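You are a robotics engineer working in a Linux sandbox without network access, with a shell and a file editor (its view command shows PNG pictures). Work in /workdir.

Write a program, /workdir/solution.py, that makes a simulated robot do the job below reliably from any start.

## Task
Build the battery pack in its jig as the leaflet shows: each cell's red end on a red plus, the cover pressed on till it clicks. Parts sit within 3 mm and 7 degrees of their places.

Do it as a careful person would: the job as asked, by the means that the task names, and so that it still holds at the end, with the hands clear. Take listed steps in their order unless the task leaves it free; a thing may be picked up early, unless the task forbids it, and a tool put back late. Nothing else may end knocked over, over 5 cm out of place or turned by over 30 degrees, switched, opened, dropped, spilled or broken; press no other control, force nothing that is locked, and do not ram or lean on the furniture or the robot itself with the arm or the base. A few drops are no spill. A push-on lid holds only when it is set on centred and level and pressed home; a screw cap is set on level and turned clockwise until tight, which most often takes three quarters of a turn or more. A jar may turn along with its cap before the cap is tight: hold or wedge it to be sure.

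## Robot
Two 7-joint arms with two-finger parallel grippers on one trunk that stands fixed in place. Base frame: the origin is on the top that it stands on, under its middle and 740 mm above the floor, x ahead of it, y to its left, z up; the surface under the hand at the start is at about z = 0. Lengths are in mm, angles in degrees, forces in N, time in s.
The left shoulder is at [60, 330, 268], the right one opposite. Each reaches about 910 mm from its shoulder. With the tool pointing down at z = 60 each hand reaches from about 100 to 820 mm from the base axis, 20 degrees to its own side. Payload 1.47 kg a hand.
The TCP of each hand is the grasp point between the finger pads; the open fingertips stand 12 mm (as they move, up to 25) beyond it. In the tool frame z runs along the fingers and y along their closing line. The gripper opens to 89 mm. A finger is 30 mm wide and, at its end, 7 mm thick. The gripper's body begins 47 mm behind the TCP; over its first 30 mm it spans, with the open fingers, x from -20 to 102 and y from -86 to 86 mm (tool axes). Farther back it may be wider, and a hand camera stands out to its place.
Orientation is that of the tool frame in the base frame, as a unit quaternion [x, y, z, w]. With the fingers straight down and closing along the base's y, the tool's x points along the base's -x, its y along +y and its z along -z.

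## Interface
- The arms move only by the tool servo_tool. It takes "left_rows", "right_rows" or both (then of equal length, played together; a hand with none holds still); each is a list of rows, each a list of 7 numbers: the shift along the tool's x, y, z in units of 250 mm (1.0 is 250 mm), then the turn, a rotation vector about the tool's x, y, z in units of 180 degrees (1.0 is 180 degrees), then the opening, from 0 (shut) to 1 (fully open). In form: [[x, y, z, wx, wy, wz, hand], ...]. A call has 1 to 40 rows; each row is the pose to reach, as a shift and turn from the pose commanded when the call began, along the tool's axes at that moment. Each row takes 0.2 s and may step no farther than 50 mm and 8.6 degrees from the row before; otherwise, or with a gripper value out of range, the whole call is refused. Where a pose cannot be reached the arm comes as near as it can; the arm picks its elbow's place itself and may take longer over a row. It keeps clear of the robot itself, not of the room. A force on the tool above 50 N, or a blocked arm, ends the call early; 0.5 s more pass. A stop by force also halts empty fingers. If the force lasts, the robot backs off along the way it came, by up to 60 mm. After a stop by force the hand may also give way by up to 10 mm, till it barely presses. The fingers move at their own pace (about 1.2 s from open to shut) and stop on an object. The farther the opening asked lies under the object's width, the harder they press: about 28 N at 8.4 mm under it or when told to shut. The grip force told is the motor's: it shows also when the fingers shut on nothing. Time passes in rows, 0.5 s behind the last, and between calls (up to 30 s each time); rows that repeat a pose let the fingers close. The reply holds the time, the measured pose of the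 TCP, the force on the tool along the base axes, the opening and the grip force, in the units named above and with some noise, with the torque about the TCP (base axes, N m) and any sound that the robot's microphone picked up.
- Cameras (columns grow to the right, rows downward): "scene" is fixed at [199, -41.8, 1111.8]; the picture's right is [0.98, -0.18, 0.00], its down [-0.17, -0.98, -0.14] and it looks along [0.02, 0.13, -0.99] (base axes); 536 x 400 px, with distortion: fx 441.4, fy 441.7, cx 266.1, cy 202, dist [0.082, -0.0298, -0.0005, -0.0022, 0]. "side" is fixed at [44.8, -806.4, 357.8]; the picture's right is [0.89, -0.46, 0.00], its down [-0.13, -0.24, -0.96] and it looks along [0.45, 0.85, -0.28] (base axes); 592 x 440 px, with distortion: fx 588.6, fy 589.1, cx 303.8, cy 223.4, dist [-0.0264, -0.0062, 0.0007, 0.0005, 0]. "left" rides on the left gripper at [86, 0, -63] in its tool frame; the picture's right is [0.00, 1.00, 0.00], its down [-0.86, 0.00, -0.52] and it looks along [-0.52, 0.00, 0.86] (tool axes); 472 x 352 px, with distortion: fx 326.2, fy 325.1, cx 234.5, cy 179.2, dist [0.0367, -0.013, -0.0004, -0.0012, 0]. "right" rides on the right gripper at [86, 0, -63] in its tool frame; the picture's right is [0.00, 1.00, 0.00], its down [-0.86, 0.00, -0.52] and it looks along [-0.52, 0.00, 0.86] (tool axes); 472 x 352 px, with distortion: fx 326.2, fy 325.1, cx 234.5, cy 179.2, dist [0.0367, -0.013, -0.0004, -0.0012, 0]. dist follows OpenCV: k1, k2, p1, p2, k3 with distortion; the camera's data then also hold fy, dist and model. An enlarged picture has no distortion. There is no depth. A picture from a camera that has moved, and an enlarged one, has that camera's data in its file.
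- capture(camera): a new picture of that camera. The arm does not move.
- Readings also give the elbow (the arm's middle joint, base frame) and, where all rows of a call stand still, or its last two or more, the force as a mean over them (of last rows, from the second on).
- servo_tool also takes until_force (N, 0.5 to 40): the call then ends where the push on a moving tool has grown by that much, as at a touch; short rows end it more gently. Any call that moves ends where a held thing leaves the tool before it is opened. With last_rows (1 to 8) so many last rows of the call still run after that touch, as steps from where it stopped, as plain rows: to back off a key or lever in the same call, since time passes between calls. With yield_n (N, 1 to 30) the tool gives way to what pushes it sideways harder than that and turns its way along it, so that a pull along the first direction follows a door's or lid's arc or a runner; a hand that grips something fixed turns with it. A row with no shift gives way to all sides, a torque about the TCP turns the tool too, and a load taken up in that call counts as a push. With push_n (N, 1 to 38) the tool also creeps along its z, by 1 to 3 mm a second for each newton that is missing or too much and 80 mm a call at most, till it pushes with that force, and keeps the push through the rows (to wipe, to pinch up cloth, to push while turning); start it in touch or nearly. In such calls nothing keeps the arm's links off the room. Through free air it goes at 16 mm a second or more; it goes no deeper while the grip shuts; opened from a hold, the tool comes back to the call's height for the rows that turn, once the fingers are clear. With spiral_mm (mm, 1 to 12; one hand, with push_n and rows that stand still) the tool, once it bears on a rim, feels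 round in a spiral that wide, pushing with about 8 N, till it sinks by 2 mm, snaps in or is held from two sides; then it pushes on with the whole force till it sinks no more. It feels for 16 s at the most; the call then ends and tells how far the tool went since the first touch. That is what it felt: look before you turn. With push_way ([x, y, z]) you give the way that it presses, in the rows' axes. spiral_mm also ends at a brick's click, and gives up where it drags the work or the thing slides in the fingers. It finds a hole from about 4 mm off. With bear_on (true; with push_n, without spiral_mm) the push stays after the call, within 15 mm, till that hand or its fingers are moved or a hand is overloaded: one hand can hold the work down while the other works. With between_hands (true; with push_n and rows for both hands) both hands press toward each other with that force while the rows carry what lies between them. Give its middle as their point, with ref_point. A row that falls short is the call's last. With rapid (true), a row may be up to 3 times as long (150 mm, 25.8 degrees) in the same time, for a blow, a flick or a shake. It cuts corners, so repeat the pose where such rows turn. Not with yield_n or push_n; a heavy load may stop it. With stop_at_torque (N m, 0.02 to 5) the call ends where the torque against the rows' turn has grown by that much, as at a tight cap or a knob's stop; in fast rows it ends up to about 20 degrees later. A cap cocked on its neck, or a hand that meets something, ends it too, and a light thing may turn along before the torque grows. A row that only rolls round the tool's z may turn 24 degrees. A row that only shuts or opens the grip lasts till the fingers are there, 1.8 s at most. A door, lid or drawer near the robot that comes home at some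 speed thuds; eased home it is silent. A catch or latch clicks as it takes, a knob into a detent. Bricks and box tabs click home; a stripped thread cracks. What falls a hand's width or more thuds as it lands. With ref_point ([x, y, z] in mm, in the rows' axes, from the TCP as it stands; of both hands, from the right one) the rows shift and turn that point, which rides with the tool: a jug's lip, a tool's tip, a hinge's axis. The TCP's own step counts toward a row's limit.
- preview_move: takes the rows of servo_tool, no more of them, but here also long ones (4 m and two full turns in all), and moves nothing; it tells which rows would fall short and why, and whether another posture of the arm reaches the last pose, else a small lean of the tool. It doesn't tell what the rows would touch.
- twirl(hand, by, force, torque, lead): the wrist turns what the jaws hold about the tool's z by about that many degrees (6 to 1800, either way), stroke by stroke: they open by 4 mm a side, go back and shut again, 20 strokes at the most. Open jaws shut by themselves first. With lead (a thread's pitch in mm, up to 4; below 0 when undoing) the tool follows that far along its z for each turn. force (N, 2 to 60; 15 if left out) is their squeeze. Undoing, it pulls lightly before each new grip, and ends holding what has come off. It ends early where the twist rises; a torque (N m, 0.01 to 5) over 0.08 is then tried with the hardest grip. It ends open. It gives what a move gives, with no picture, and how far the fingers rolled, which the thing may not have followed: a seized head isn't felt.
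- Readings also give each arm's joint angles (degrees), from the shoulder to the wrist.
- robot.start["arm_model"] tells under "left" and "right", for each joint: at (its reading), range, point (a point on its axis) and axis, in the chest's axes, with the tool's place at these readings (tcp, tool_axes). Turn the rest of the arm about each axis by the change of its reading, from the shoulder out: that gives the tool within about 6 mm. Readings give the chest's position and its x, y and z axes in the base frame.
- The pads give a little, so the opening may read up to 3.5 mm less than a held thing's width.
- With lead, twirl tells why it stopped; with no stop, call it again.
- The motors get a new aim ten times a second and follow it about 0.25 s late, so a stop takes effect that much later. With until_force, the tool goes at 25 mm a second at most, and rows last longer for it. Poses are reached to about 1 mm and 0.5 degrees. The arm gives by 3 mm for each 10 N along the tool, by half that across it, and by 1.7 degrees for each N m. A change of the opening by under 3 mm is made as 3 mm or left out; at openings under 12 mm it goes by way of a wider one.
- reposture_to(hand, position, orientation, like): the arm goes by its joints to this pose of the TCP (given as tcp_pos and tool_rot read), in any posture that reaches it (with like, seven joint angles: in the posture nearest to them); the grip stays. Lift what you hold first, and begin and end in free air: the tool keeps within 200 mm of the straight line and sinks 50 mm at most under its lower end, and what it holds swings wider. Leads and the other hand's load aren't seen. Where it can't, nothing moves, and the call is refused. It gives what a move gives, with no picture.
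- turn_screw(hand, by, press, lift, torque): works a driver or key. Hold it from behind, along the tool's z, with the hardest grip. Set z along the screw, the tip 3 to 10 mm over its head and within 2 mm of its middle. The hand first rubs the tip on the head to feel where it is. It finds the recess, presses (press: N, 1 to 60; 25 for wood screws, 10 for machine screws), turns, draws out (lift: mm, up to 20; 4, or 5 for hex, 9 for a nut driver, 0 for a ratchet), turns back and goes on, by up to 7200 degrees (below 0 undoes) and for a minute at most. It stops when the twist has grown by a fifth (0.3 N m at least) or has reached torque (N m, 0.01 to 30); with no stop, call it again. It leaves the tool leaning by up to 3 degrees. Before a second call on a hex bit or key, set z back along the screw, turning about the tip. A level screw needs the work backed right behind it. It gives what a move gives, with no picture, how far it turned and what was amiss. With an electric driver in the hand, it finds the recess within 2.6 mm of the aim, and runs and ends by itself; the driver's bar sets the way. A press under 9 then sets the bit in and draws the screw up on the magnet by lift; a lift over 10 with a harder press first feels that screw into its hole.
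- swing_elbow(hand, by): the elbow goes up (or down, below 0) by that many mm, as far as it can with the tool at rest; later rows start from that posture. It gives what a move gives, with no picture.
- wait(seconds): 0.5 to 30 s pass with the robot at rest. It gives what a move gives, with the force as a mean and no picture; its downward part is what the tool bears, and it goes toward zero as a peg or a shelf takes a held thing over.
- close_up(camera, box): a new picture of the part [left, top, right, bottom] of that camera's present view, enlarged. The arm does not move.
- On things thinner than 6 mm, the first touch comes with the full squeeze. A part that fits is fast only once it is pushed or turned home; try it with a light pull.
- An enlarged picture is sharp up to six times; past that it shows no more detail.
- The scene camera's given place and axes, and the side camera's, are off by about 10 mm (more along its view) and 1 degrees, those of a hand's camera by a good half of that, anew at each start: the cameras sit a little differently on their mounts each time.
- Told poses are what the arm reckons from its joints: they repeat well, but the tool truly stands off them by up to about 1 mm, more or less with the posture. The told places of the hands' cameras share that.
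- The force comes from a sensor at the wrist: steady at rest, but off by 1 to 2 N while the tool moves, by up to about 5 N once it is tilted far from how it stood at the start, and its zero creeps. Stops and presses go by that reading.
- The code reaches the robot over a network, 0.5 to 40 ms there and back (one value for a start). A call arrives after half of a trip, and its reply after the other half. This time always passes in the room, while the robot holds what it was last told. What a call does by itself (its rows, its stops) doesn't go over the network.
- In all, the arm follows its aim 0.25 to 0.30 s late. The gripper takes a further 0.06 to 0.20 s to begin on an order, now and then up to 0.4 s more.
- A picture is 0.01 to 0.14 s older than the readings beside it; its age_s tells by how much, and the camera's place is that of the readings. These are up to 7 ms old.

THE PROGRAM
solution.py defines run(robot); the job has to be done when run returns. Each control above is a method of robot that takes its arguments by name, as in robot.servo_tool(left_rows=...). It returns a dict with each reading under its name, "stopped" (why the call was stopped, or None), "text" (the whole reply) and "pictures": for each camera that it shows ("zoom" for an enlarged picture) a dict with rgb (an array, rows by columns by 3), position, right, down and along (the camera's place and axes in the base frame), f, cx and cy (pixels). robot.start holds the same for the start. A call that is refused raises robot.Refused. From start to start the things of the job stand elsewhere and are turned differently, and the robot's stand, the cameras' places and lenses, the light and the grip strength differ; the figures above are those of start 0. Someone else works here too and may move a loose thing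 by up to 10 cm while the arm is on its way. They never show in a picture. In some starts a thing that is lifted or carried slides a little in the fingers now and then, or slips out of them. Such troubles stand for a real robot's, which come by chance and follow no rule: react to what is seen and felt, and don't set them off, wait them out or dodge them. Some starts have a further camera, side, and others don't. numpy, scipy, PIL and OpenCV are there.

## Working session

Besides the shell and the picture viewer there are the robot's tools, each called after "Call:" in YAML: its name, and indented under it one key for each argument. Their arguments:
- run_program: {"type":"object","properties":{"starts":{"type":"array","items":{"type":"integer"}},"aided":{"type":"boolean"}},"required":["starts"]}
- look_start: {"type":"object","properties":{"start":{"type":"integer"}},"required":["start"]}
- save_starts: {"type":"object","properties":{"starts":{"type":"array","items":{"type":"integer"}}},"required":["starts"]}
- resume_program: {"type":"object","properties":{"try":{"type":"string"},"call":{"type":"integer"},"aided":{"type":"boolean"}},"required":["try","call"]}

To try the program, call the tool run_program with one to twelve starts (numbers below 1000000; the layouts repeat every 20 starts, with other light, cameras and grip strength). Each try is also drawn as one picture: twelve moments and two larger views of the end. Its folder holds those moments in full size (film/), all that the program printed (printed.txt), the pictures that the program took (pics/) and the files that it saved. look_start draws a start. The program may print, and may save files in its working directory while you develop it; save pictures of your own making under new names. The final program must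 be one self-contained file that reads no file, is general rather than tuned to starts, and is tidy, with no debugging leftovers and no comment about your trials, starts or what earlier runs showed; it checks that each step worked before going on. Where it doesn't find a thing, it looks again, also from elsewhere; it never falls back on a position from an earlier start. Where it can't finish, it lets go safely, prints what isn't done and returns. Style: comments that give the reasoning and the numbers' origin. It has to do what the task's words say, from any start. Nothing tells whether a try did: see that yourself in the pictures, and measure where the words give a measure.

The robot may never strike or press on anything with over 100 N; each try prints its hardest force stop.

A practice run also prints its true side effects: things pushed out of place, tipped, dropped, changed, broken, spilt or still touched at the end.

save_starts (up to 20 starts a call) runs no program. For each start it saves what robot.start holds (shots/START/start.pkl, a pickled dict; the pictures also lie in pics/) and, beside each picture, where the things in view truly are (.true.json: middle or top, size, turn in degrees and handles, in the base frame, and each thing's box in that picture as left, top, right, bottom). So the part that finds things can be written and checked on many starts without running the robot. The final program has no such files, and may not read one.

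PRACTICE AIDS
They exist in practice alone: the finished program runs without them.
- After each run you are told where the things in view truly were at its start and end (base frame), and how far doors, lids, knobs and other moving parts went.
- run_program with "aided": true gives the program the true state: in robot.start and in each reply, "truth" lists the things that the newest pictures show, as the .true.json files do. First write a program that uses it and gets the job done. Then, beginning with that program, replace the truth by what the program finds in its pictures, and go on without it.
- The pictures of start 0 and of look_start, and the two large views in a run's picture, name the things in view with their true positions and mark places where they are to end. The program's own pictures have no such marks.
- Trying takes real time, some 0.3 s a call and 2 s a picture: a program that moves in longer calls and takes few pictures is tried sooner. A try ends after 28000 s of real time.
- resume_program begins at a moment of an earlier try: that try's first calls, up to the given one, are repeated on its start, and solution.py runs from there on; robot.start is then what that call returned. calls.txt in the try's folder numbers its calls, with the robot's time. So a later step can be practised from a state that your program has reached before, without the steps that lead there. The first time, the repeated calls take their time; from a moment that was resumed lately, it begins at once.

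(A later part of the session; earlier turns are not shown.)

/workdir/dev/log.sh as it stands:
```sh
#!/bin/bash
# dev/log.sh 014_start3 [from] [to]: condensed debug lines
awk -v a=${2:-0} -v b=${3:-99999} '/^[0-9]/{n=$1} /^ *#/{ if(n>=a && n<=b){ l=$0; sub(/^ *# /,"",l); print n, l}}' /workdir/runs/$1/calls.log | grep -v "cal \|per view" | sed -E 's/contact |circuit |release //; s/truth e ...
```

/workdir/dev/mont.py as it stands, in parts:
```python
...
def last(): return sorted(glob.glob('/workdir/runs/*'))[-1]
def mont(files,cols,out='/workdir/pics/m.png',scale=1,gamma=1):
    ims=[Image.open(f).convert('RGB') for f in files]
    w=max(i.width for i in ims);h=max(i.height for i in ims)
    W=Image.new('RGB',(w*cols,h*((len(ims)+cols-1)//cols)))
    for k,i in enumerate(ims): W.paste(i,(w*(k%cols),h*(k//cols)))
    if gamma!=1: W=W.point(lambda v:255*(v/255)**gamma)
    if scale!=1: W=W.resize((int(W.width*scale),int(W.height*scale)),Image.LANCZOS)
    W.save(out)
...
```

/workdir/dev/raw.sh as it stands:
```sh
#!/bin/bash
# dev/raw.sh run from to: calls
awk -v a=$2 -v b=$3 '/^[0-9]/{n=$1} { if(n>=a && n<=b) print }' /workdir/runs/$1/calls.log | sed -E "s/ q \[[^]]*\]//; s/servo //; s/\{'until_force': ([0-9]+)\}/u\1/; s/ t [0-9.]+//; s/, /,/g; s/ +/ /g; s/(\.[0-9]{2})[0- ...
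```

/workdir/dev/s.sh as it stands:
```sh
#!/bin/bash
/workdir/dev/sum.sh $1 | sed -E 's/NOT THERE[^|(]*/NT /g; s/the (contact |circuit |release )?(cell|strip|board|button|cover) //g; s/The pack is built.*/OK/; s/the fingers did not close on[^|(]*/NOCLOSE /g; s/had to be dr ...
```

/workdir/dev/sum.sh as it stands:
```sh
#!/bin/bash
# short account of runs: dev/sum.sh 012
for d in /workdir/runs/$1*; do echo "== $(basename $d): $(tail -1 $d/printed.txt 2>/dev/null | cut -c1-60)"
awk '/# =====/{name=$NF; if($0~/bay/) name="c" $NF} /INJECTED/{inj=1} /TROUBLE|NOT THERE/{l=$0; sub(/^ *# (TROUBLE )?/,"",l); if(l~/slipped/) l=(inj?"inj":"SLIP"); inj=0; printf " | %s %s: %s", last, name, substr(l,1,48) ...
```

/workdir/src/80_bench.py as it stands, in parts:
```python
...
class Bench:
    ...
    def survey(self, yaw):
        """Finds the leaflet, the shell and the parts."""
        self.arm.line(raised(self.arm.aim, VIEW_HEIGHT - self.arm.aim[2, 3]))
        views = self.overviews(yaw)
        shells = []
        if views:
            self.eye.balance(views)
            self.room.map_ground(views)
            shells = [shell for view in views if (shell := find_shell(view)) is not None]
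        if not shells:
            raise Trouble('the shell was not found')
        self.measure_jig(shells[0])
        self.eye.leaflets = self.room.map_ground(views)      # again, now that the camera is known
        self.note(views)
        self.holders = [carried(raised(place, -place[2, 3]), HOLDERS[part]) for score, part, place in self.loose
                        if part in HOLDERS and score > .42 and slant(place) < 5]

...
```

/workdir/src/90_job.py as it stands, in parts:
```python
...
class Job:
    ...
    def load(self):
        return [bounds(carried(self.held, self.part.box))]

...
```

Call:
run_program:
  starts: [111,112,113,114,115,116,117,118,119,120,121,130]
  aided: false

```text
start 111: the program ran to its end; ended at 736 s after 533 calls; force stops 0; side effects: none; picture: runs/023_start111/film.png
truly, at the start (base frame, mm): battery cell middle [292.0, 266.0, 15.0], turned -81.0 degrees; battery cell middle [298.0, 234.0, 15.0], turned -81.0 degrees; battery cell middle [303.0, 201.0, 15.0], turned -81.0 degrees; battery cell middle [308.0, 168.0, 15.0], turned -81.0 degrees; battery cell middle [312.0, 135.0, 15.0], turned -82.0 degrees; contact strip middle [392.0, 180.0, 20.0], turned -81.0 degrees; contact strip middle [432.0, 186.0, 20.0], turned -81.0 degrees; circuit board middle [490.0, -315.0, 7.0], turned -94.0 degrees; release button middle [197.0, -83.0, 23.0], turned 93.0 degrees; battery cover middle [246.0, -277.0, 21.0], turned -127.0 degrees; battery lower shell middle [308.0, -26.0, 22.0], turned -81.0 degrees; battery leaflet middle [616.0, 34.0, 133.0], turned -82.0 degrees
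truly, at the end (base frame, mm): battery cell middle [313.0, -57.0, 19.0], turned -81.0 degrees; battery cell middle [306.0, -12.0, 19.0], turned 100.0 degrees; battery cell middle [317.0, -79.0, 19.0], turned -81.0 degrees; battery cell middle [310.0, -35.0, 19.0], turned -81.0 degrees; battery cell middle [303.0, 10.0, 19.0], turned -81.0 degrees; contact strip middle [346.0, -29.0, 26.0], turned -81.0 degrees; contact strip middle [274.0, -40.0, 26.0], turned -81.0 degrees; circuit board middle [310.0, -34.0, 37.0], turned -81.0 degrees; release button middle [299.0, 34.0, 33.0], turned 98.0 degrees; battery cover middle [309.0, -26.0, 39.0], turned -81.0 degrees; battery lower shell middle [309.0, -26.0, 22.0], turned -81.0 degrees; battery leaflet middle [616.0, 34.0, 133.0], turned -82.0 degrees
The pack is built and its cover has clicked.

start 112: the program ran to its end; ended at 788 s after 579 calls; force stops 0; side effects: none; picture: runs/023_start112/film.png
truly, at the start (base frame, mm): battery cell middle [292.0, 216.0, 15.0], turned -81.0 degrees; battery cell middle [298.0, 184.0, 15.0], turned -81.0 degrees; battery cell middle [303.0, 151.0, 15.0], turned -81.0 degrees; battery cell middle [308.0, 118.0, 15.0], turned -81.0 degrees; battery cell middle [313.0, 86.0, 15.0], turned -81.0 degrees; contact strip middle [392.0, 130.0, 20.0], turned -81.0 degrees; contact strip middle [432.0, 136.0, 20.0], turned -81.0 degrees; circuit board middle [587.0, -290.0, 7.0], turned -177.0 degrees; release button middle [194.0, -119.0, 23.0], turned -85.0 degrees; battery cover middle [333.0, -298.0, 21.0], turned 148.0 degrees; battery leaflet middle [590.0, 56.0, 133.0], turned -89.0 degrees; battery lower shell middle [308.0, -76.0, 22.0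], turned -81.0 degrees
truly, at the end (base frame, mm): battery cell middle [313.0, -107.0, 19.0], turned 99.0 degrees; battery cell middle [306.0, -63.0, 19.0], turned 99.0 degrees; battery cell middle [317.0, -129.0, 19.0], turned -81.0 degrees; battery cell middle [310.0, -85.0, 19.0], turned -81.0 degrees; battery cell middle [303.0, -40.0, 19.0], turned -81.0 degrees; contact strip middle [346.0, -79.0, 26.0], turned -81.0 degrees; contact strip middle [274.0, -91.0, 26.0], turned -81.0 degrees; circuit board middle [310.0, -85.0, 37.0], turned -80.0 degrees; release button middle [299.0, -16.0, 33.0], turned -82.0 degrees; battery cover middle [308.0, -76.0, 39.0], turned -81.0 degrees; battery lower shell middle [308.0, -76.0, 22.0], turned -81.0 degrees; battery leaflet middle [590.0, 56.0, 133.0], turned -89.0 degrees
The pack is built and its cover has clicked.

start 113: the program ran to its end; ended at 762 s after 547 calls; force stops 0; side effects: none; picture: runs/023_start113/film.png
truly, at the start (base frame, mm): battery cell middle [295.0, 216.0, 15.0], turned -82.0 degrees; battery cell middle [298.0, 184.0, 15.0], turned -81.0 degrees; battery cell middle [303.0, 151.0, 15.0], turned -81.0 degrees; battery cell middle [308.0, 118.0, 15.0], turned -81.0 degrees; battery cell middle [313.0, 86.0, 15.0], turned -81.0 degrees; contact strip middle [392.0, 130.0, 20.0], turned -81.0 degrees; contact strip middle [432.0, 136.0, 20.0], turned -81.0 degrees; circuit board middle [483.0, -437.0, 7.0], turned 5.0 degrees; release button middle [399.0, 27.0, 23.0], turned 53.0 degrees; battery cover middle [274.0, -316.0, 21.0], turned -128.0 degrees; battery leaflet middle [581.0, -35.0, 133.0], turned -93.0 degrees; battery lower shell middle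 [308.0, -76.0, 22.0], turned -81.0 degrees
truly, at the end (base frame, mm): battery cell middle [313.0, -106.0, 19.0], turned 99.0 degrees; battery cell middle [306.0, -62.0, 19.0], turned 99.0 degrees; battery cell middle [317.0, -129.0, 19.0], turned -81.0 degrees; battery cell middle [309.0, -84.0, 19.0], turned -81.0 degrees; battery cell middle [302.0, -41.0, 19.0], turned -81.0 degrees; contact strip middle [274.0, -91.0, 26.0], turned -81.0 degrees; contact strip middle [345.0, -80.0, 26.0], turned -81.0 degrees; circuit board middle [310.0, -85.0, 37.0], turned -81.0 degrees; release button middle [299.0, -16.0, 33.0], turned 97.0 degrees; battery cover middle [308.0, -76.0, 39.0], turned -81.0 degrees; battery lower shell middle [308.0, -76.0, 22.0], turned -81.0 degrees; battery leaflet middle [581.0, -35.0, 133.0], turned -93.0 degrees
The pack is built and its cover has clicked.

start 114: the program ran to its end; ended at 669 s after 484 calls; force stops 0; side effects: none; picture: runs/023_start114/film.png
truly, at the start (base frame, mm): battery cell middle [292.0, 266.0, 15.0], turned -81.0 degrees; battery cell middle [298.0, 234.0, 15.0], turned -81.0 degrees; battery cell middle [303.0, 201.0, 15.0], turned -81.0 degrees; battery cell middle [308.0, 168.0, 15.0], turned -81.0 degrees; battery cell middle [313.0, 136.0, 15.0], turned -81.0 degrees; contact strip middle [392.0, 180.0, 20.0], turned -81.0 degrees; contact strip middle [432.0, 186.0, 20.0], turned -81.0 degrees; circuit board middle [423.0, 27.0, 7.0], turned 87.0 degrees; release button middle [466.0, -261.0, 23.0], turned 166.0 degrees; battery cover middle [356.0, -227.0, 21.0], turned -81.0 degrees; battery lower shell middle [308.0, -26.0, 22.0], turned -81.0 degrees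; battery leaflet middle [623.0, -8.0, 133.0], turned -81.0 degrees
truly, at the end (base frame, mm): battery cell middle [313.0, -56.0, 19.0], turned 99.0 degrees; battery cell middle [306.0, -13.0, 19.0], turned 99.0 degrees; battery cell middle [317.0, -79.0, 19.0], turned -81.0 degrees; battery cell middle [310.0, -34.0, 19.0], turned -80.0 degrees; battery cell middle [303.0, 9.0, 19.0], turned -81.0 degrees; contact strip middle [346.0, -29.0, 26.0], turned -81.0 degrees; contact strip middle [274.0, -40.0, 26.0], turned -81.0 degrees; circuit board middle [310.0, -35.0, 37.0], turned -81.0 degrees; release button middle [299.0, 34.0, 33.0], turned -81.0 degrees; battery cover middle [309.0, -26.0, 39.0], turned -81.0 degrees; battery lower shell middle [309.0, -26.0, 22.0], turned -81.0 degrees; battery leaflet middle [623.0, -8.0, 133.0], turned -81.0 degrees
The pack is built and its cover has clicked.

start 115: the program ran to its end; ended at 735 s after 521 calls; force stops 0; side effects: none; picture: runs/023_start115/film.png
truly, at the start (base frame, mm): battery cell middle [292.0, 216.0, 15.0], turned -81.0 degrees; battery cell middle [298.0, 184.0, 15.0], turned -81.0 degrees; battery cell middle [303.0, 151.0, 15.0], turned -81.0 degrees; battery cell middle [308.0, 118.0, 15.0], turned -81.0 degrees; battery cell middle [313.0, 86.0, 15.0], turned -81.0 degrees; contact strip middle [392.0, 130.0, 20.0], turned -81.0 degrees; contact strip middle [432.0, 136.0, 20.0], turned -81.0 degrees; circuit board middle [621.0, -338.0, 7.0], turned 87.0 degrees; release button middle [395.0, -353.0, 23.0], turned 146.0 degrees; battery cover middle [241.0, -354.0, 21.0], turned 157.0 degrees; battery lower shell middle [308.0, -76.0, 22.0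], turned -81.0 degrees; battery leaflet middle [606.0, 45.0, 133.0], turned -83.0 degrees
truly, at the end (base frame, mm): battery cell middle [313.0, -106.0, 19.0], turned 99.0 degrees; battery cell middle [306.0, -63.0, 19.0], turned 99.0 degrees; battery cell middle [317.0, -128.0, 19.0], turned -81.0 degrees; battery cell middle [310.0, -84.0, 19.0], turned -80.0 degrees; battery cell middle [303.0, -41.0, 19.0], turned -81.0 degrees; contact strip middle [346.0, -79.0, 26.0], turned -81.0 degrees; contact strip middle [274.0, -90.0, 26.0], turned -81.0 degrees; circuit board middle [310.0, -85.0, 37.0], turned -81.0 degrees; release button middle [299.0, -15.0, 33.0], turned -81.0 degrees; battery cover middle [308.0, -76.0, 39.0], turned -81.0 degrees; battery lower shell middle [308.0, -76.0, 22.0], turned -81.0 degrees; battery leaflet middle [606.0, 45.0, 133.0], turned -83.0 degrees
The pack is built and its cover has clicked.

start 116: the program ran to its end; ended at 1004 s after 737 calls; force stops 0; side effects: none; picture: runs/023_start116/film.png
truly, at the start (base frame, mm): battery cell middle [192.0, 316.0, 15.0], turned -81.0 degrees; battery cell middle [198.0, 284.0, 15.0], turned -81.0 degrees; battery cell middle [203.0, 251.0, 15.0], turned -81.0 degrees; battery cell middle [208.0, 218.0, 15.0], turned -81.0 degrees; battery cell middle [213.0, 186.0, 15.0], turned -81.0 degrees; contact strip middle [292.0, 230.0, 20.0], turned -81.0 degrees; contact strip middle [332.0, 236.0, 20.0], turned -81.0 degrees; circuit board middle [344.0, -204.0, 7.0], turned 84.0 degrees; release button middle [378.0, -332.0, 23.0], turned -117.0 degrees; battery cover middle [150.0, -189.0, 21.0], turned -42.0 degrees; battery leaflet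 middle [523.0, 46.0, 133.0], turned -84.0 degrees; battery lower shell middle [208.0, 24.0, 22.0], turned -81.0 degrees
truly, at the end (base frame, mm): battery cell middle [213.0, -7.0, 19.0], turned 99.0 degrees; battery cell middle [206.0, 37.0, 19.0], turned 99.0 degrees; battery cell middle [217.0, -28.0, 19.0], turned -81.0 degrees; battery cell middle [210.0, 16.0, 19.0], turned -81.0 degrees; battery cell middle [202.0, 59.0, 19.0], turned -81.0 degrees; contact strip middle [244.0, 21.0, 26.0], turned -81.0 degrees; contact strip middle [174.0, 10.0, 26.0], turned -81.0 degrees; circuit board middle [210.0, 16.0, 37.0], turned -81.0 degrees; release button middle [198.0, 84.0, 33.0], turned -81.0 degrees; battery cover middle [208.0, 24.0, 39.0], turned -81.0 degrees; battery lower shell middle [208.0, 24.0, 22.0], turned -81.0 degrees; battery leaflet middle [523.0, 46.0, 133.0], turned -84.0 degrees
The pack is built and its cover has clicked.

start 117: the program ran to its end; ended at 723 s after 538 calls; force stops 0; side effects: none; picture: runs/023_start117/film.png
truly, at the start (base frame, mm): battery cell middle [292.0, 216.0, 15.0], turned -81.0 degrees; battery cell middle [298.0, 184.0, 15.0], turned -81.0 degrees; battery cell middle [303.0, 151.0, 15.0], turned -81.0 degrees; battery cell middle [308.0, 118.0, 15.0], turned -81.0 degrees; battery cell middle [313.0, 86.0, 15.0], turned -81.0 degrees; contact strip middle [392.0, 130.0, 20.0], turned -81.0 degrees; contact strip middle [432.0, 136.0, 20.0], turned -81.0 degrees; circuit board middle [505.0, -399.0, 7.0], turned -130.0 degrees; release button middle [435.0, -105.0, 23.0], turned -104.0 degrees; battery cover middle [324.0, -301.0, 21.0], turned -55.0 degrees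; battery lower shell middle [308.0, -76.0, 22.0], turned -81.0 degrees; battery leaflet middle [617.0, -24.0, 133.0], turned -79.0 degrees
truly, at the end (base frame, mm): battery cell middle [313.0, -106.0, 19.0], turned 100.0 degrees; battery cell middle [306.0, -62.0, 19.0], turned 99.0 degrees; battery cell middle [316.0, -128.0, 19.0], turned -81.0 degrees; battery cell middle [310.0, -85.0, 19.0], turned -81.0 degrees; battery cell middle [303.0, -41.0, 19.0], turned -81.0 degrees; contact strip middle [346.0, -79.0, 26.0], turned -81.0 degrees; contact strip middle [274.0, -90.0, 26.0], turned -81.0 degrees; circuit board middle [309.0, -85.0, 37.0], turned -81.0 degrees; release button middle [299.0, -16.0, 33.0], turned -80.0 degrees; battery cover middle [308.0, -76.0, 39.0], turned -81.0 degrees; battery lower shell middle [308.0, -76.0, 22.0], turned -81.0 degrees; battery leaflet middle [617.0, -24.0, 133.0], turned -79.0 degrees
The pack is built and its cover has clicked.

start 118: the program ran to its end; ended at 879 s after 606 calls; force stops 0; side effects: none; picture: runs/023_start118/film.png
truly, at the start (base frame, mm): battery cell middle [292.0, 216.0, 15.0], turned -81.0 degrees; battery cell middle [298.0, 184.0, 15.0], turned -81.0 degrees; battery cell middle [303.0, 151.0, 15.0], turned -81.0 degrees; battery cell middle [308.0, 118.0, 15.0], turned -81.0 degrees; battery cell middle [313.0, 86.0, 15.0], turned -81.0 degrees; contact strip middle [392.0, 130.0, 20.0], turned -81.0 degrees; contact strip middle [432.0, 136.0, 20.0], turned -81.0 degrees; circuit board middle [452.0, -97.0, 7.0], turned -88.0 degrees; release button middle [335.0, -213.0, 23.0], turned 144.0 degrees; battery cover middle [267.0, -373.0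, 21.0], turned 57.0 degrees; battery leaflet middle [609.0, -94.0, 133.0], turned -89.0 degrees; battery lower shell middle [308.0, -76.0, 22.0], turned -81.0 degrees
truly, at the end (base frame, mm): battery cell middle [313.0, -107.0, 19.0], turned -81.0 degrees; battery cell middle [306.0, -63.0, 19.0], turned 99.0 degrees; battery cell middle [317.0, -128.0, 19.0], turned -81.0 degrees; battery cell middle [310.0, -84.0, 19.0], turned -81.0 degrees; battery cell middle [302.0, -40.0, 19.0], turned -81.0 degrees; contact strip middle [344.0, -79.0, 26.0], turned -81.0 degrees; contact strip middle [274.0, -90.0, 26.0], turned -81.0 degrees; circuit board middle [310.0, -85.0, 37.0], turned -81.0 degrees; release button middle [299.0, -16.0, 33.0], turned 99.0 degrees; battery cover middle [308.0, -76.0, 39.0], turned -81.0 degrees; battery lower shell middle [308.0, -76.0, 22.0], turned -81.0 degrees; battery leaflet middle [609.0, -94.0, 133.0], turned -89.0 degrees
The pack is built and its cover has clicked.

start 119: the program ran to its end; ended at 664 s after 483 calls; force stops 0; side effects: none; picture: runs/023_start119/film.png
truly, at the start (base frame, mm): battery cell middle [242.0, 366.0, 15.0], turned -81.0 degrees; battery cell middle [248.0, 334.0, 15.0], turned -81.0 degrees; battery cell middle [253.0, 301.0, 15.0], turned -81.0 degrees; battery cell middle [258.0, 268.0, 15.0], turned -81.0 degrees; battery cell middle [263.0, 236.0, 15.0], turned -81.0 degrees; contact strip middle [342.0, 280.0, 20.0], turned -81.0 degrees; contact strip middle [382.0, 286.0, 20.0], turned -81.0 degrees; circuit board middle [373.0, -290.0, 7.0], turned 55.0 degrees; release button middle [370.0, -38.0, 23.0], turned -156.0 degrees; battery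 cover middle [139.0, -157.0, 21.0], turned 17.0 degrees; battery leaflet middle [576.0, 95.0, 133.0], turned -78.0 degrees; battery lower shell middle [258.0, 74.0, 22.0], turned -81.0 degrees
truly, at the end (base frame, mm): battery cell middle [264.0, 43.0, 19.0], turned 99.0 degrees; battery cell middle [256.0, 88.0, 19.0], turned 99.0 degrees; battery cell middle [266.0, 22.0, 19.0], turned -81.0 degrees; battery cell middle [260.0, 65.0, 19.0], turned -81.0 degrees; battery cell middle [252.0, 110.0, 19.0], turned -81.0 degrees; contact strip middle [294.0, 71.0, 26.0], turned -81.0 degrees; contact strip middle [224.0, 60.0, 26.0], turned -81.0 degrees; circuit board middle [260.0, 65.0, 37.0], turned -81.0 degrees; release button middle [249.0, 134.0, 33.0], turned -81.0 degrees; battery cover middle [258.0, 74.0, 39.0], turned -81.0 degrees; battery lower shell middle [258.0, 74.0, 22.0], turned -81.0 degrees; battery leaflet middle [576.0, 95.0, 133.0], turned -78.0 degrees
The pack is built and its cover has clicked.

start 120: the program ran to its end; ended at 844 s after 584 calls; force stops 0; side effects: none; picture: runs/023_start120/film.png
truly, at the start (base frame, mm): battery cell middle [242.0, 366.0, 15.0], turned -81.0 degrees; battery cell middle [248.0, 334.0, 15.0], turned -81.0 degrees; battery cell middle [253.0, 301.0, 15.0], turned -81.0 degrees; battery cell middle [258.0, 268.0, 15.0], turned -81.0 degrees; battery cell middle [263.0, 236.0, 15.0], turned -81.0 degrees; contact strip middle [342.0, 280.0, 20.0], turned -81.0 degrees; contact strip middle [382.0, 286.0, 20.0], turned -81.0 degrees; circuit board middle [372.0, -216.0, 7.0], turned -4.0 degrees; release button middle [158.0, -62.0, 23.0], turned 113.0 degrees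; battery cover middle [142.0, -195.0, 21.0], turned -148.0 degrees; short breaker point middle [399.0, -558.0, 84.0], turned -81.0 degrees; battery leaflet middle [530.0, 93.0, 133.0], turned -88.0 degrees; battery lower shell middle [258.0, 74.0, 22.0], turned -81.0 degrees
truly, at the end (base frame, mm): battery cell middle [264.0, 44.0, 19.0], turned 99.0 degrees; battery cell middle [256.0, 87.0, 19.0], turned 99.0 degrees; battery cell middle [267.0, 21.0, 19.0], turned -81.0 degrees; battery cell middle [260.0, 66.0, 19.0], turned -81.0 degrees; battery cell middle [253.0, 110.0, 19.0], turned -81.0 degrees; contact strip middle [295.0, 71.0, 26.0], turned -81.0 degrees; contact strip middle [224.0, 60.0, 26.0], turned -81.0 degrees; circuit board middle [261.0, 66.0, 37.0], turned -81.0 degrees; release button middle [250.0, 134.0, 33.0], turned 97.0 degrees; battery cover middle [259.0, 74.0, 39.0], turned -81.0 degrees; battery lower shell middle [259.0, 74.0, 22.0], turned -81.0 degrees; battery leaflet middle [530.0, 93.0, 133.0], turned -88.0 degrees
The pack is built and its cover has clicked.

start 121: the program ran to its end; ended at 746 s after 553 calls; force stops 0; side effects: none; picture: runs/023_start121/film.png
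truly, at the start (base frame, mm): battery cell middle [242.0, 216.0, 15.0], turned -81.0 degrees; battery cell middle [248.0, 184.0, 15.0], turned -81.0 degrees; battery cell middle [253.0, 151.0, 15.0], turned -81.0 degrees; battery cell middle [258.0, 118.0, 15.0], turned -81.0 degrees; battery cell middle [264.0, 86.0, 15.0], turned -81.0 degrees; contact strip middle [342.0, 130.0, 20.0], turned -81.0 degrees; contact strip middle [382.0, 136.0, 20.0], turned -81.0 degrees; circuit board middle [498.0, -396.0, 7.0], turned -78.0 degrees; release button middle [375.0, -18.0, 23.0], turned -162.0 degrees; battery cover middle [206.0, -315.0, 21.0], turned 105.0 degrees; battery leaflet middle [542.0, -24.0, 133.0], turned -91.0 degrees; battery lower shell middle [258.0, -76.0, 22.0], turned -81.0 degrees
truly, at the end (base frame, mm): battery cell middle [263.0, -106.0, 19.0], turned 99.0 degrees; battery cell middle [256.0, -63.0, 19.0], turned 99.0 degrees; battery cell middle [267.0, -129.0, 19.0], turned -81.0 degrees; battery cell middle [260.0, -84.0, 19.0], turned -81.0 degrees; battery cell middle [254.0, -41.0, 19.0], turned -81.0 degrees; contact strip middle [296.0, -79.0, 26.0], turned -81.0 degrees; contact strip middle [225.0, -90.0, 26.0], turned -81.0 degrees; circuit board middle [260.0, -84.0, 37.0], turned -81.0 degrees; release button middle [249.0, -16.0, 33.0], turned -81.0 degrees; battery cover middle [259.0, -76.0, 39.0], turned -81.0 degrees; battery lower shell middle [259.0, -76.0, 22.0], turned -81.0 degrees; battery leaflet middle [542.0, -24.0, 133.0], turned -91.0 degrees
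The pack is built and its cover has clicked.

start 130: the program ran to its end; ended at 835 s after 573 calls; force stops 0; side effects: none; picture: runs/023_start130/film.png
truly, at the start (base frame, mm): battery cell middle [292.0, 216.0, 15.0], turned -81.0 degrees; battery cell middle [298.0, 184.0, 15.0], turned -81.0 degrees; battery cell middle [303.0, 151.0, 15.0], turned -81.0 degrees; battery cell middle [308.0, 118.0, 15.0], turned -81.0 degrees; battery cell middle [313.0, 86.0, 15.0], turned -81.0 degrees; contact strip middle [392.0, 130.0, 20.0], turned -81.0 degrees; contact strip middle [432.0, 136.0, 20.0], turned -81.0 degrees; circuit board middle [507.0, -351.0, 7.0], turned 7.0 degrees; release button middle [429.0, -37.0, 23.0], turned -173.0 degrees; battery cover middle [252.0, -357.0, 21.0], turned 178.0 degrees; battery leaflet middle [605.0, 43.0, 133.0], turned -82.0 degrees; battery lower shell middle [308.0, -76.0, 22.0], turned -81.0 degrees
truly, at the end (base frame, mm): battery cell middle [306.0, -63.0, 19.0], turned 99.0 degrees; battery cell middle [316.0, -129.0, 19.0], turned -81.0 degrees; battery cell middle [310.0, -84.0, 19.0], turned -81.0 degrees; battery cell middle [313.0, -106.0, 19.0], turned 99.0 degrees; battery cell middle [303.0, -41.0, 19.0], turned -81.0 degrees; contact strip middle [346.0, -79.0, 26.0], turned -81.0 degrees; contact strip middle [274.0, -90.0, 26.0], turned -81.0 degrees; circuit board middle [310.0, -85.0, 37.0], turned -81.0 degrees; release button middle [298.0, -16.0, 33.0], turned -81.0 degrees; battery cover middle [308.0, -76.0, 39.0], turned -81.0 degrees; battery lower shell middle [308.0, -76.0, 22.0], turned -81.0 degrees; battery leaflet middle [605.0, 43.0, 133.0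], turned -82.0 degrees
The pack is built and its cover has clicked.
```

```bash
cd /workdir && dev/s.sh 023 | sed "s/Trouble('//g"; for r in 116 118 119; do echo $r; W=110 dev/log.sh 023_start$r | awk '/far strip/{f=1} /near strip$/{f=0} f' | grep "lowered\|pushed\|SEAT\|hand"; done; cat > dev/endcheck.py <<'E'
# the picture after each run's last strip: cells and strips in the shell
import sys,glob,pickle
sys.path.insert(0,'/workdir/dev'); from mont import mont
fs=[]
for d in sys.argv[1:]:
    d='/workdir/runs/'+d; fits=pickle.load(open(d+'/fits.pkl','rb'))
    ks=[k for k,f in enumerate(fits) if f[1]=='locate' and 'strip' in f[2]]
    far=[k for k in ks if sum('strip' in p[0] for p in fits[k][8])==0][-2:]
    fs+=[glob.glob(f'{d}/fit*_{k+1:03d}_locate.png')[0] for k in far]
mont(fs,4,scale=.85,gamma=.9)
E
python3 dev/endcheck.py 023_start111 023_start118 023_start116 023_start119
```

```text
== 023_start111: OK
 | 252 c4: SLIP
  extra: strip 1 c3 2
== 023_start112: OK
 | 413 board: the way into its seat is blocked')
  extra: c1 2
== 023_start113: OK
 | 297 strip: SLIP
  extra: strip 2 c2 1 c3 2
== 023_start114: OK

  extra: strip 1
== 023_start115: OK

  extra: c2 1
== 023_start116: OK
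 (480 g1 w46.4 15) (498 g1 w46.4 15) | 516 cover: SLIP | 652 cover: the way into its seat is blocked')
  extra: cover 12
== 023_start117: OK

  extra: strip 1 c1 2
== 023_start118: OK
 | 203 c2: SLIP | 290 c4: SLIP (319 g1 w18.6 0)
  extra:
== 023_start119: OK

  extra:
== 023_start120: OK
 | 328 strip: SLIP (493 g1 w46.4 30) (507 g1 w46.4 30)
  extra: button 3
== 023_start121: OK
 (464 g1 w46.4 30) (478 g1 w46.4 15)
  extra: strip 1 c5 2
== 023_start130: OK
 | 117 c3: SLIP | 293 c4: SLIP
  extra: c5 2
116
315 hand strip 0.88 [0.16 -0.03 0. -0.06 -0. -0.16] 
323 hand strip 0.82 [0.88 -0.08 -0. 0.26 0. 0.07] 
326 lowered (0, 0) [-0.28 0.28 0.06] 0 [0. -0.3 0.8]
337 SEAT [-0.21 -0.19 -0.22 -0.03 0.04 0.1]
118
408 hand strip 0.77 [0.04 -0.12 0. -0.01 -0. 0.13] 
416 hand strip 0.84 [0.1 0.04 -0. 0.13 0. 0.11] 
419 lowered (0, 0) [-0.35 0.22 -0.27] 0 [-0.1 0. 0.7]
430 SEAT [-0.26 -0.23 -0.14 -0.07 -0.17 -0.11]
119
283 hand strip 0.81 [-0.12 0.4 -0.01 -0.04 -0. -0.14] 
291 hand strip 0.88 [-0.06 0.02 -0. 0.27 -0. 0.03] 
294 lowered (0, 0) [-0.33 0.3 0.09] 0 [-0.3 -0.1 0.1]
305 SEAT [0.22 1.46 -0.23 -5.51 -0.09 -0.06]
```

View /workdir/pics/m.png

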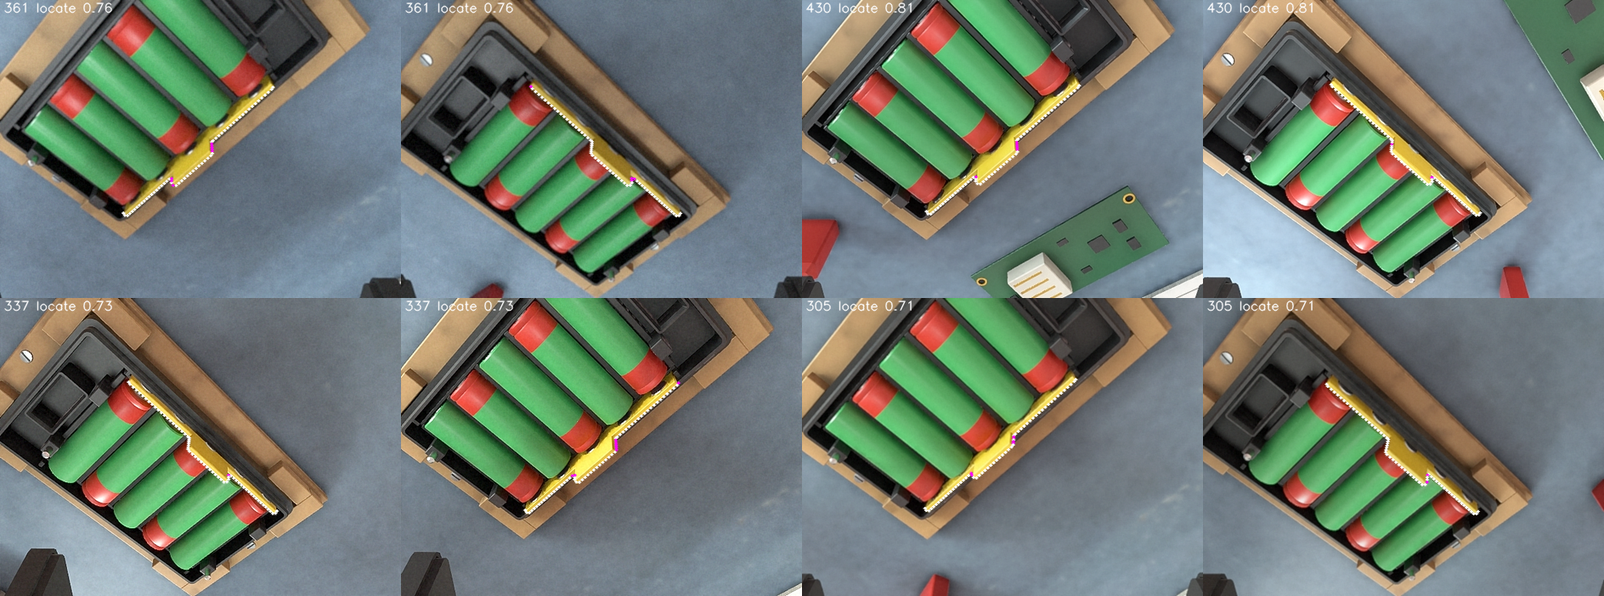

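```bash
cd /workdir && cat > dev/t35.py <<'E'
import pickle,glob,sys,numpy as np,collections
for d in sorted(glob.glob('/workdir/runs/0*')):
    try: log=pickle.load(open(d+'/log.pkl','rb'))
    except Exception: continue
    shell=None; seq=collections.defaultdict(list)
    for i,(n,k,r) in enumerate(log):
        if not isinstance(r,dict) or not r.get('truth'): continue
        for t in r['truth']:
            if 'shell' in t['name']: shell=np.array(t['centre'])
        if shell is None: continue
        for t in r['truth']:
            c=np.array(t['centre'])
            if 'strip' in t['name'] and abs(c[2]-26)<1.5:
                for nm,o in (('far',(37.4,-3.3)),('near',(-34.5,-14.7))):
                    if np.linalg.norm(c[:2]-shell[:2]-o)<4:
                        v=(t['tilt'],round(float(c[0]-shell[0]-o[0]),0))
                        if not seq[nm] or seq[nm][-1][1]!=v: seq[nm].append((i,v))
    if seq: print(d[-11:],{k:[f'{i}:{v[0]}/{v[1]:.0f}' for i,v in s][-4:] for k,s in seq.items()})
E
python3 dev/t35.py | sed "s/'//g"
```

```text
/009_start3 {far: [228:1/-0, 230:0/1, 259:0/-0], near: [259:1/0, 261:0/0]}
/011_start0 {far: [532:0/1, 546:0/-0, 553:6/-1, 626:7/-1], near: [313:0/-0, 532:6/2, 546:7/2, 551:8/2]}
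/014_start3 {far: [158:0/-0]}
/015_start0 {far: [312:1/1, 313:0/-0], near: [355:1/0, 356:0/0]}
/015_start1 {far: [406:0/-0, 644:0/1, 645:0/-0, 646:0/1], near: [406:1/0, 407:0/0]}
015_start16 {far: [452:1/1, 453:3/-0, 631:0/-0], near: [494:1/0, 495:0/0]}
015_start19 {far: [430:2/-0, 431:0/1, 646:0/-0], near: [473:1/0, 474:3/2, 646:3/0, 648:0/-0]}
/015_start3 {far: [439:0/1, 735:7/-1], near: [482:0/0]}
016_start11 {far: [1590:1/-0, 1591:0/-0, 1809:0/-1], near: [1633:0/-0]}
016_start12 {far: [291:0/1, 333:0/-0, 459:8/-1], near: [333:0/0]}
016_start25 {far: [414:0/1, 571:0/-0, 709:0/1], near: [456:0/0, 457:2/2, 570:3/2, 571:0/-0]}
/016_start6 {near: [532:0/0]}
/016_start8 {far: [775:8/-2, 777:8/-1, 1036:8/-2, 1038:8/-1], near: [814:0/0]}
/016_start9 {near: [460:0/0], far: [545:0/-0, 630:0/1, 673:0/-0, 674:0/1]}
017_start13 {far: [336:0/-0, 735:0/1], near: [475:1/-0, 476:3/0, 735:0/0]}
017_start14 {far: [339:0/1, 547:8/-1, 866:8/-2, 867:8/-1], near: [513:0/0, 812:4/-0, 851:5/-0, 855:4/-0]}
017_start17 {far: [673:0/-0, 753:8/-2, 861:8/-1, 990:8/-2], near: [718:0/-0]}
017_start18 {far: [333:0/1, 409:8/-1, 719:8/-2, 720:8/-1], near: [375:0/0, 496:7/2]}
017_start20 {far: [489:0/-0, 897:0/1, 898:0/-0], near: [558:1/-0, 559:0/-0]}
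017_start36 {far: [395:3/-0, 452:2/-0, 534:0/-0, 854:0/1], near: [452:1/0, 453:0/-0]}
/019_start6 {near: [0:0/0], far: [106:0/-0, 237:0/1]}
020_start21 {far: [526:0/-0]}
020_start22 {far: [905:0/-0, 920:0/1, 921:0/-0, 922:0/1], near: [649:1/-0, 650:0/-0, 665:3/0, 666:0/-0]}
020_start24 {near: [495:0/0], far: [559:1/1, 560:3/1, 717:3/-0]}
020_start27 {far: [574:8/-1, 759:8/-2, 763:8/-1, 865:8/-2], near: [453:0/0]}
020_start30 {far: [498:0/1, 713:0/-0, 714:0/1, 715:0/-0], near: [498:1/0, 499:0/0]}
020_start39 {far: [772:0/-0, 1086:8/-1, 1139:8/-2], near: [815:1/0, 816:0/-0, 1086:8/2]}
```

```bash
cd /workdir && cat > dev/t36.py <<'E'
import pickle,glob,sys,numpy as np,re
for run in sys.argv[1:]:
    d='/workdir/runs/'+run; log=pickle.load(open(d+'/log.pkl','rb'))
    ctx={};cur='';n=0
    for l in open(d+'/calls.log'):
        if l[0].isdigit(): n=int(l.split()[0]); ctx[n]=cur
        elif '=====' in l: cur=l.split()[-2][:4]+l.split()[-1][:3]
        elif 'INJECTED' in l: cur+='!'
    shell=None; last={}; out=[]
    for i,(n,k,r) in enumerate(log):
        if not isinstance(r,dict) or not r.get('truth'): continue
        for t in r['truth']:
            if 'shell' in t['name']: shell=np.array(t['centre'])
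        if shell is None: continue
        for t in r['truth']:
            c=np.array(t['centre'])
            if 'strip' in t['name'] and abs(c[2]-26)<1.5:
                for nm,o in (('far',(37.4,-3.3)),('near',(-34.5,-14.7))):
                    if np.linalg.norm(c[:2]-shell[:2]-o)<4:
                        if nm in last and abs(t['tilt']-last[nm][1])>2 or nm not in last and t['tilt']>2:
                            j=last.get(nm,(0,0)); out.append(f"{nm} {j[0]}({ctx.get(j[0])}):{j[1]} -> {i}({ctx.get(i)}):{t['tilt']}")
                        last[nm]=(i,t['tilt'])
    print(run,' | '.join(out))
E
python3 dev/t36.py 011_start0 015_start3 016_start12 016_start8 017_start14 017_start17 017_start18 020_start27 020_start39; python3 - <<'E'
import pickle
log=pickle.load(open('/workdir/runs/017_start18/log.pkl','rb'))
print([t for t in log[409][2]['truth'] if 'strip' in t['name']])
print([(i,n,list(r.get('pictures',{}))) for i,(n,k,r) in enumerate(log[400:412])])
E
```

```text
011_start0 far 514(thecov):0 -> 515(thecov):5 | far 531(thecov):5 -> 532(thecov):0 | near 531(thecov):0 -> 532(thecov):6 | far 552(thecov):0 -> 553(thecov):6
015_start3 far 734(thecov):0 -> 735(thecov):7
016_start12 far 458(circboa):0 -> 459(circboa!):8
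016_start8 far 577(contstr):2 -> 581(contstr!):8
017_start14 far 0(None):0 -> 286(contstr!):5 | far 328(contstr):6 -> 339(contstr):0 | far 546(circboa):0 -> 547(circboa!):8 | near 811(thecov):0 -> 812(thecov!):4
017_start17 far 752(circboa):0 -> 753(circboa!):8
017_start18 far 408(circboa):0 -> 409(circboa!):8 | near 495(relebut):0 -> 496(relebut!):7
020_start27 far 0(None):0 -> 286(contstr!):5 | far 573(relebut):5 -> 574(relebut!):8
020_start39 far 1085(thecov):0 -> 1086(thecov!):8 | near 1085(thecov):0 -> 1086(thecov!):8
[{'name': 'contact strip', 'centre': [344.0, -79.0, 26.0], 'size': [106.0, 3.0, 32.0], 'yaw': -81.0, 'tilt': 8, 'foot_top_z': [10.0, 42.0]}, {'name': 'contact strip', 'centre': [274.0, -91.0, 26.0], 'size': [106.0, 3.0, 32.0], 'yaw': -81.0, 'tilt': 0, 'foot_top_z': [10.0, 42.0]}]
[(0, 'servo_tool', []), (1, 'servo_tool', []), (2, 'servo_tool', []), (3, 'servo_tool', []), (4, 'wait', []), (5, 'wait', []), (6, 'close_up', ['zoom']), (7, 'servo_tool', []), (8, 'servo_tool', []), (9, 'servo_tool', []), (10, 'servo_tool', []), (11, 'servo_tool', [])]
```

```bash
cd /workdir && dev/raw.sh 015_start3 726 738 | cut -c1-200; echo; dev/raw.sh 011_start0 511 516 | cut -c1-200;  dev/raw.sh 011_start0 529 533 | cut -c1-200; dev/raw.sh 011_start0 550 554 | cut -c1-200; echo; W=120 dev/log.sh 023_start118 470 610 | grep -v "locate\|near"; dev/raw.sh 023_start118 586 596 | cut -c1-200
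```

```text
726 [328.7,-258.2,163.9] f [0.6,-1.1,-0.3] w 46.1 25.8 
727 [307.3,-76.2,122.3] f [0.6,-0.8,-0.2] w 46.1 25.8 
728 repos [306.5,-76.4,121.8] f [0.8,-0.6,-0.1] w 46.1 25.3 
729 preview every row is in reach
730 u8 [307.0,-75.9,115.4] f [0.9,-1.0,-0.1] w 46.1 26.0 
731 wait {'seconds': 0.5} [306.9,-76.0,115.0] f [1.0,-1.0,-0.1] w 46.1 25.9 
732 close_u {'box': [0,0,472,352]} 
 # hand cover 0.82 [-2.28 -0.05 0.98 0.02 0.51 0.04] truth err [-0.3 -1.7 -2.3] yaw 0.9 tilt 1
733 [306.9,-76.0,115.1] f [1.0,-1.1,-0.2] w 46.1 26.1 
734 u8 [307.1,-73.5,114.0] f [0.8,-1.1,-0.2] w 46.1 26.3 
735 u5 [306.6,-74.9,74.7] f [1.4,-2.1,1.5] w 46.1 25.5 stopped in row 38 (right hand): the force on the tool changed by as much as
 # lowered (0,0) [ 1.01 -0.27 0.45] 0 [ 1.4 -2.1 1.5]
736 {'push_n': 14} [307.8,-75.0,72.3] f [-1.5,-8.6,14.1] w 46.1 26.4 {'heard': 'snap'}
737 [307.8,-75.0,72.3] f [1.0,-1.3,0.6] w 51.1 0.0 
738 wait {'seconds': 0.5} [307.8,-75.0,72.4] f [1.0,-1.4,0.6] w 51.1 0.0 

511 {'push_n': 30} [260.2,75.5,70.7] f [-5.9,-13.3,25.7] w 46.0 26.0 
 # ht_gripper_force: 26.0
right_joint angles: [62.6,11.3,1.1,131.8,-0.2,37.0,-35.1]
right_elbow: [109.0,-233.1,545.1]
right joints allow a turn about the tool's z of: [220.0,-180.0]
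chest position: [-0.0,0.0,267.8]
chest axes: [[1.0,0.0,0.00],[0.0,1.0,0.00],[-0.00,-0.00,1.0]]
512 {'push_n': 38} [259.8,75.1,70.4] f [-7.5,-15.3,33.5] w 46.0 26.3 
 # ht_gripper_force: 26.3
right_joint angles: [62.5,11.3,1.2,131.9,-0.2,36.9,-35.1]
right_elbow: [109.0,-233.1,545.1]
right joints allow a turn about the tool's z of: [250.0,-180.0]
chest position: [-0.1,0.0,267.8]
chest axes: [[1.0,0.0,0.00],[0.0,1.0,0.00],[-0.00,-0.00,1.0]]
513 [259.6,74.9,70.5] f [0.8,0.2,0.2] w 51.1 0.0 
514 wait {'seconds': 0.5} [259.6,75.0,70.6] f [0.8,0.2,0.3] w 51.1 0.0 
515 [259.7,74.6,77.7] f [0.7,0.4,0.2] w 51.6 0.2 
516 [259.7,74.4,89.0] f [0.7,0.2,0.1] w 51.6 0.1 
529 close_u {'box': [0,0,472,352]} 
 # near cover 0.43 [ 0.37 0.25 0.01 -0. -0. -0.07] truth err [ 1.3 0.7 -1.7] yaw -0.1 tilt 0
530 [259.5,74.5,84.3] f [0.7,0.2,0.2] w 56.9 0.1 
531 u5 [259.4,74.8,71.4] f [0.8,0.4,0.6] w 56.9 0.0 
532 [259.3,74.8,71.5] f [0.6,0.1,0.8] w 46.0 23.4 
533 wait {'seconds': 0.5} [259.3,74.8,71.5] f [0.6,0.3,0.7] w 46.0 23.6 
550 {'push_n': 38} [260.1,75.4,70.5] f [-7.4,-15.2,33.3] w 46.0 23.9 
 # ht_gripper_force: 23.9
right_joint angles: [61.9,11.3,1.8,131.9,-0.4,36.8,-34.9]
right_elbow: [110.1,-232.9,545.0]
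right joints allow a turn about the tool's z of: [250.0,-180.0]
chest position: [-0.1,0.0,267.8]
chest axes: [[1.0,0.0,0.00],[0.0,1.0,0.00],[-0.00,-0.00,1.0]]
551 [260.0,75.4,70.7] f [0.8,0.5,0.1] w 51.1 0.2 
552 wait {'seconds': 0.5} [259.9,75.3,70.6] f [0.8,0.5,-0.1] w 51.1 0.0 
553 [260.1,74.2,77.0] f [1.0,0.4,-0.3] w 51.1 0.0 
554 [259.9,74.8,88.9] f [1.1,0.3,-0.2] w 51.1 0.1 

472 SEAT [-0.59 -0.02 -0.71 -0.1 0.2 -0.1]
472 ===== the board
486 grip 0 34 0 0.0 0.01
496 hand board 0.78 [-0.17 0. -0.01 0.19 -0.01 0.04] 
504 hand board 0.71 [-0.37 0.06 -0.12 -0.03 0.44 0.03] 
507 lowered (0, 0) [-0.12 0.41 -0.31] 0 [-0.6 0.8 1.]
518 SEAT [0.25 0.08 -1.1 -0.17 0.05 0.18]
518 ===== the button
528 grip 0 12 0 0.0 0.01
538 hand button 0.87 [-0.13 0.13 0.01 0.69 -0. -0.16] 
546 hand button 0.87 [0.07 -0.01 0. 0.04 -0. -0.02] 
549 lowered (0, 0) [0.38 -0.31 -0.22] 0 [-0.5 0.3 1.]
560 SEAT [-0.86 -0.24 -1.66 0.05 1.27 -0.22]
560 ===== the cover
570 grip 0 46.4 0 0.0 0.01
580 hand cover 0.66 [0.39 0.57 0.02 -0.02 0. 0.1] 
589 hand cover 0.77 [0.09 -0.61 5.77 0.13 -1.32 -0.11] 
592 lowered (0, 0) [-0.01 0.12 -0.33] 0 [-0.1 0.3 1.1]
605 SEAT [0. 0.13 -3.21 0.6 0.25 -0.1]
586 preview every row is in reach
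587 u8 [309.1,-75.4,115.2] f [0.2,0.1,-0.2] w 46.0 24.7 
588 wait {'seconds': 0.5} [309.0,-75.5,115.0] f [0.1,0.3,-0.4] w 46.0 24.8 
589 close_u {'box': [0,0,472,352]} 
 # hand cover 0.77 [ 0.09 -0.61 5.77 0.13 -1.32 -0.11] 
590 [308.8,-75.8,118.7] f [0.0,0.4,-0.6] w 46.0 25.8 
591 u8 [308.6,-75.4,118.0] f [-0.4,0.7,-0.6] w 46.0 25.2 
592 u5 [308.4,-75.1,78.4] f [-0.1,0.3,1.1] w 46.0 25.3 stopped in row 39 (right hand): the force on the tool changed by as much as
 # lowered (0,0) [-0.01 0.12 -0.33] 0 [-0.1 0.3 1.1]
593 {'push_n': 14} [308.9,-74.7,78.0] f [-1.7,-3.2,12.4] w 46.0 25.1 
594 {'push_n': 22} [308.8,-75.0,77.1] f [-4.1,-6.5,20.0] w 46.0 25.6 {'heard': 'snap'}
595 [308.3,-75.4,77.2] f [-0.2,0.4,0.0] w 51.3 0.2 
596 wait {'seconds': 0.5} [308.3,-75.3,77.2] f [-0.2,0.5,0.2] w 51.3 0.1 
```

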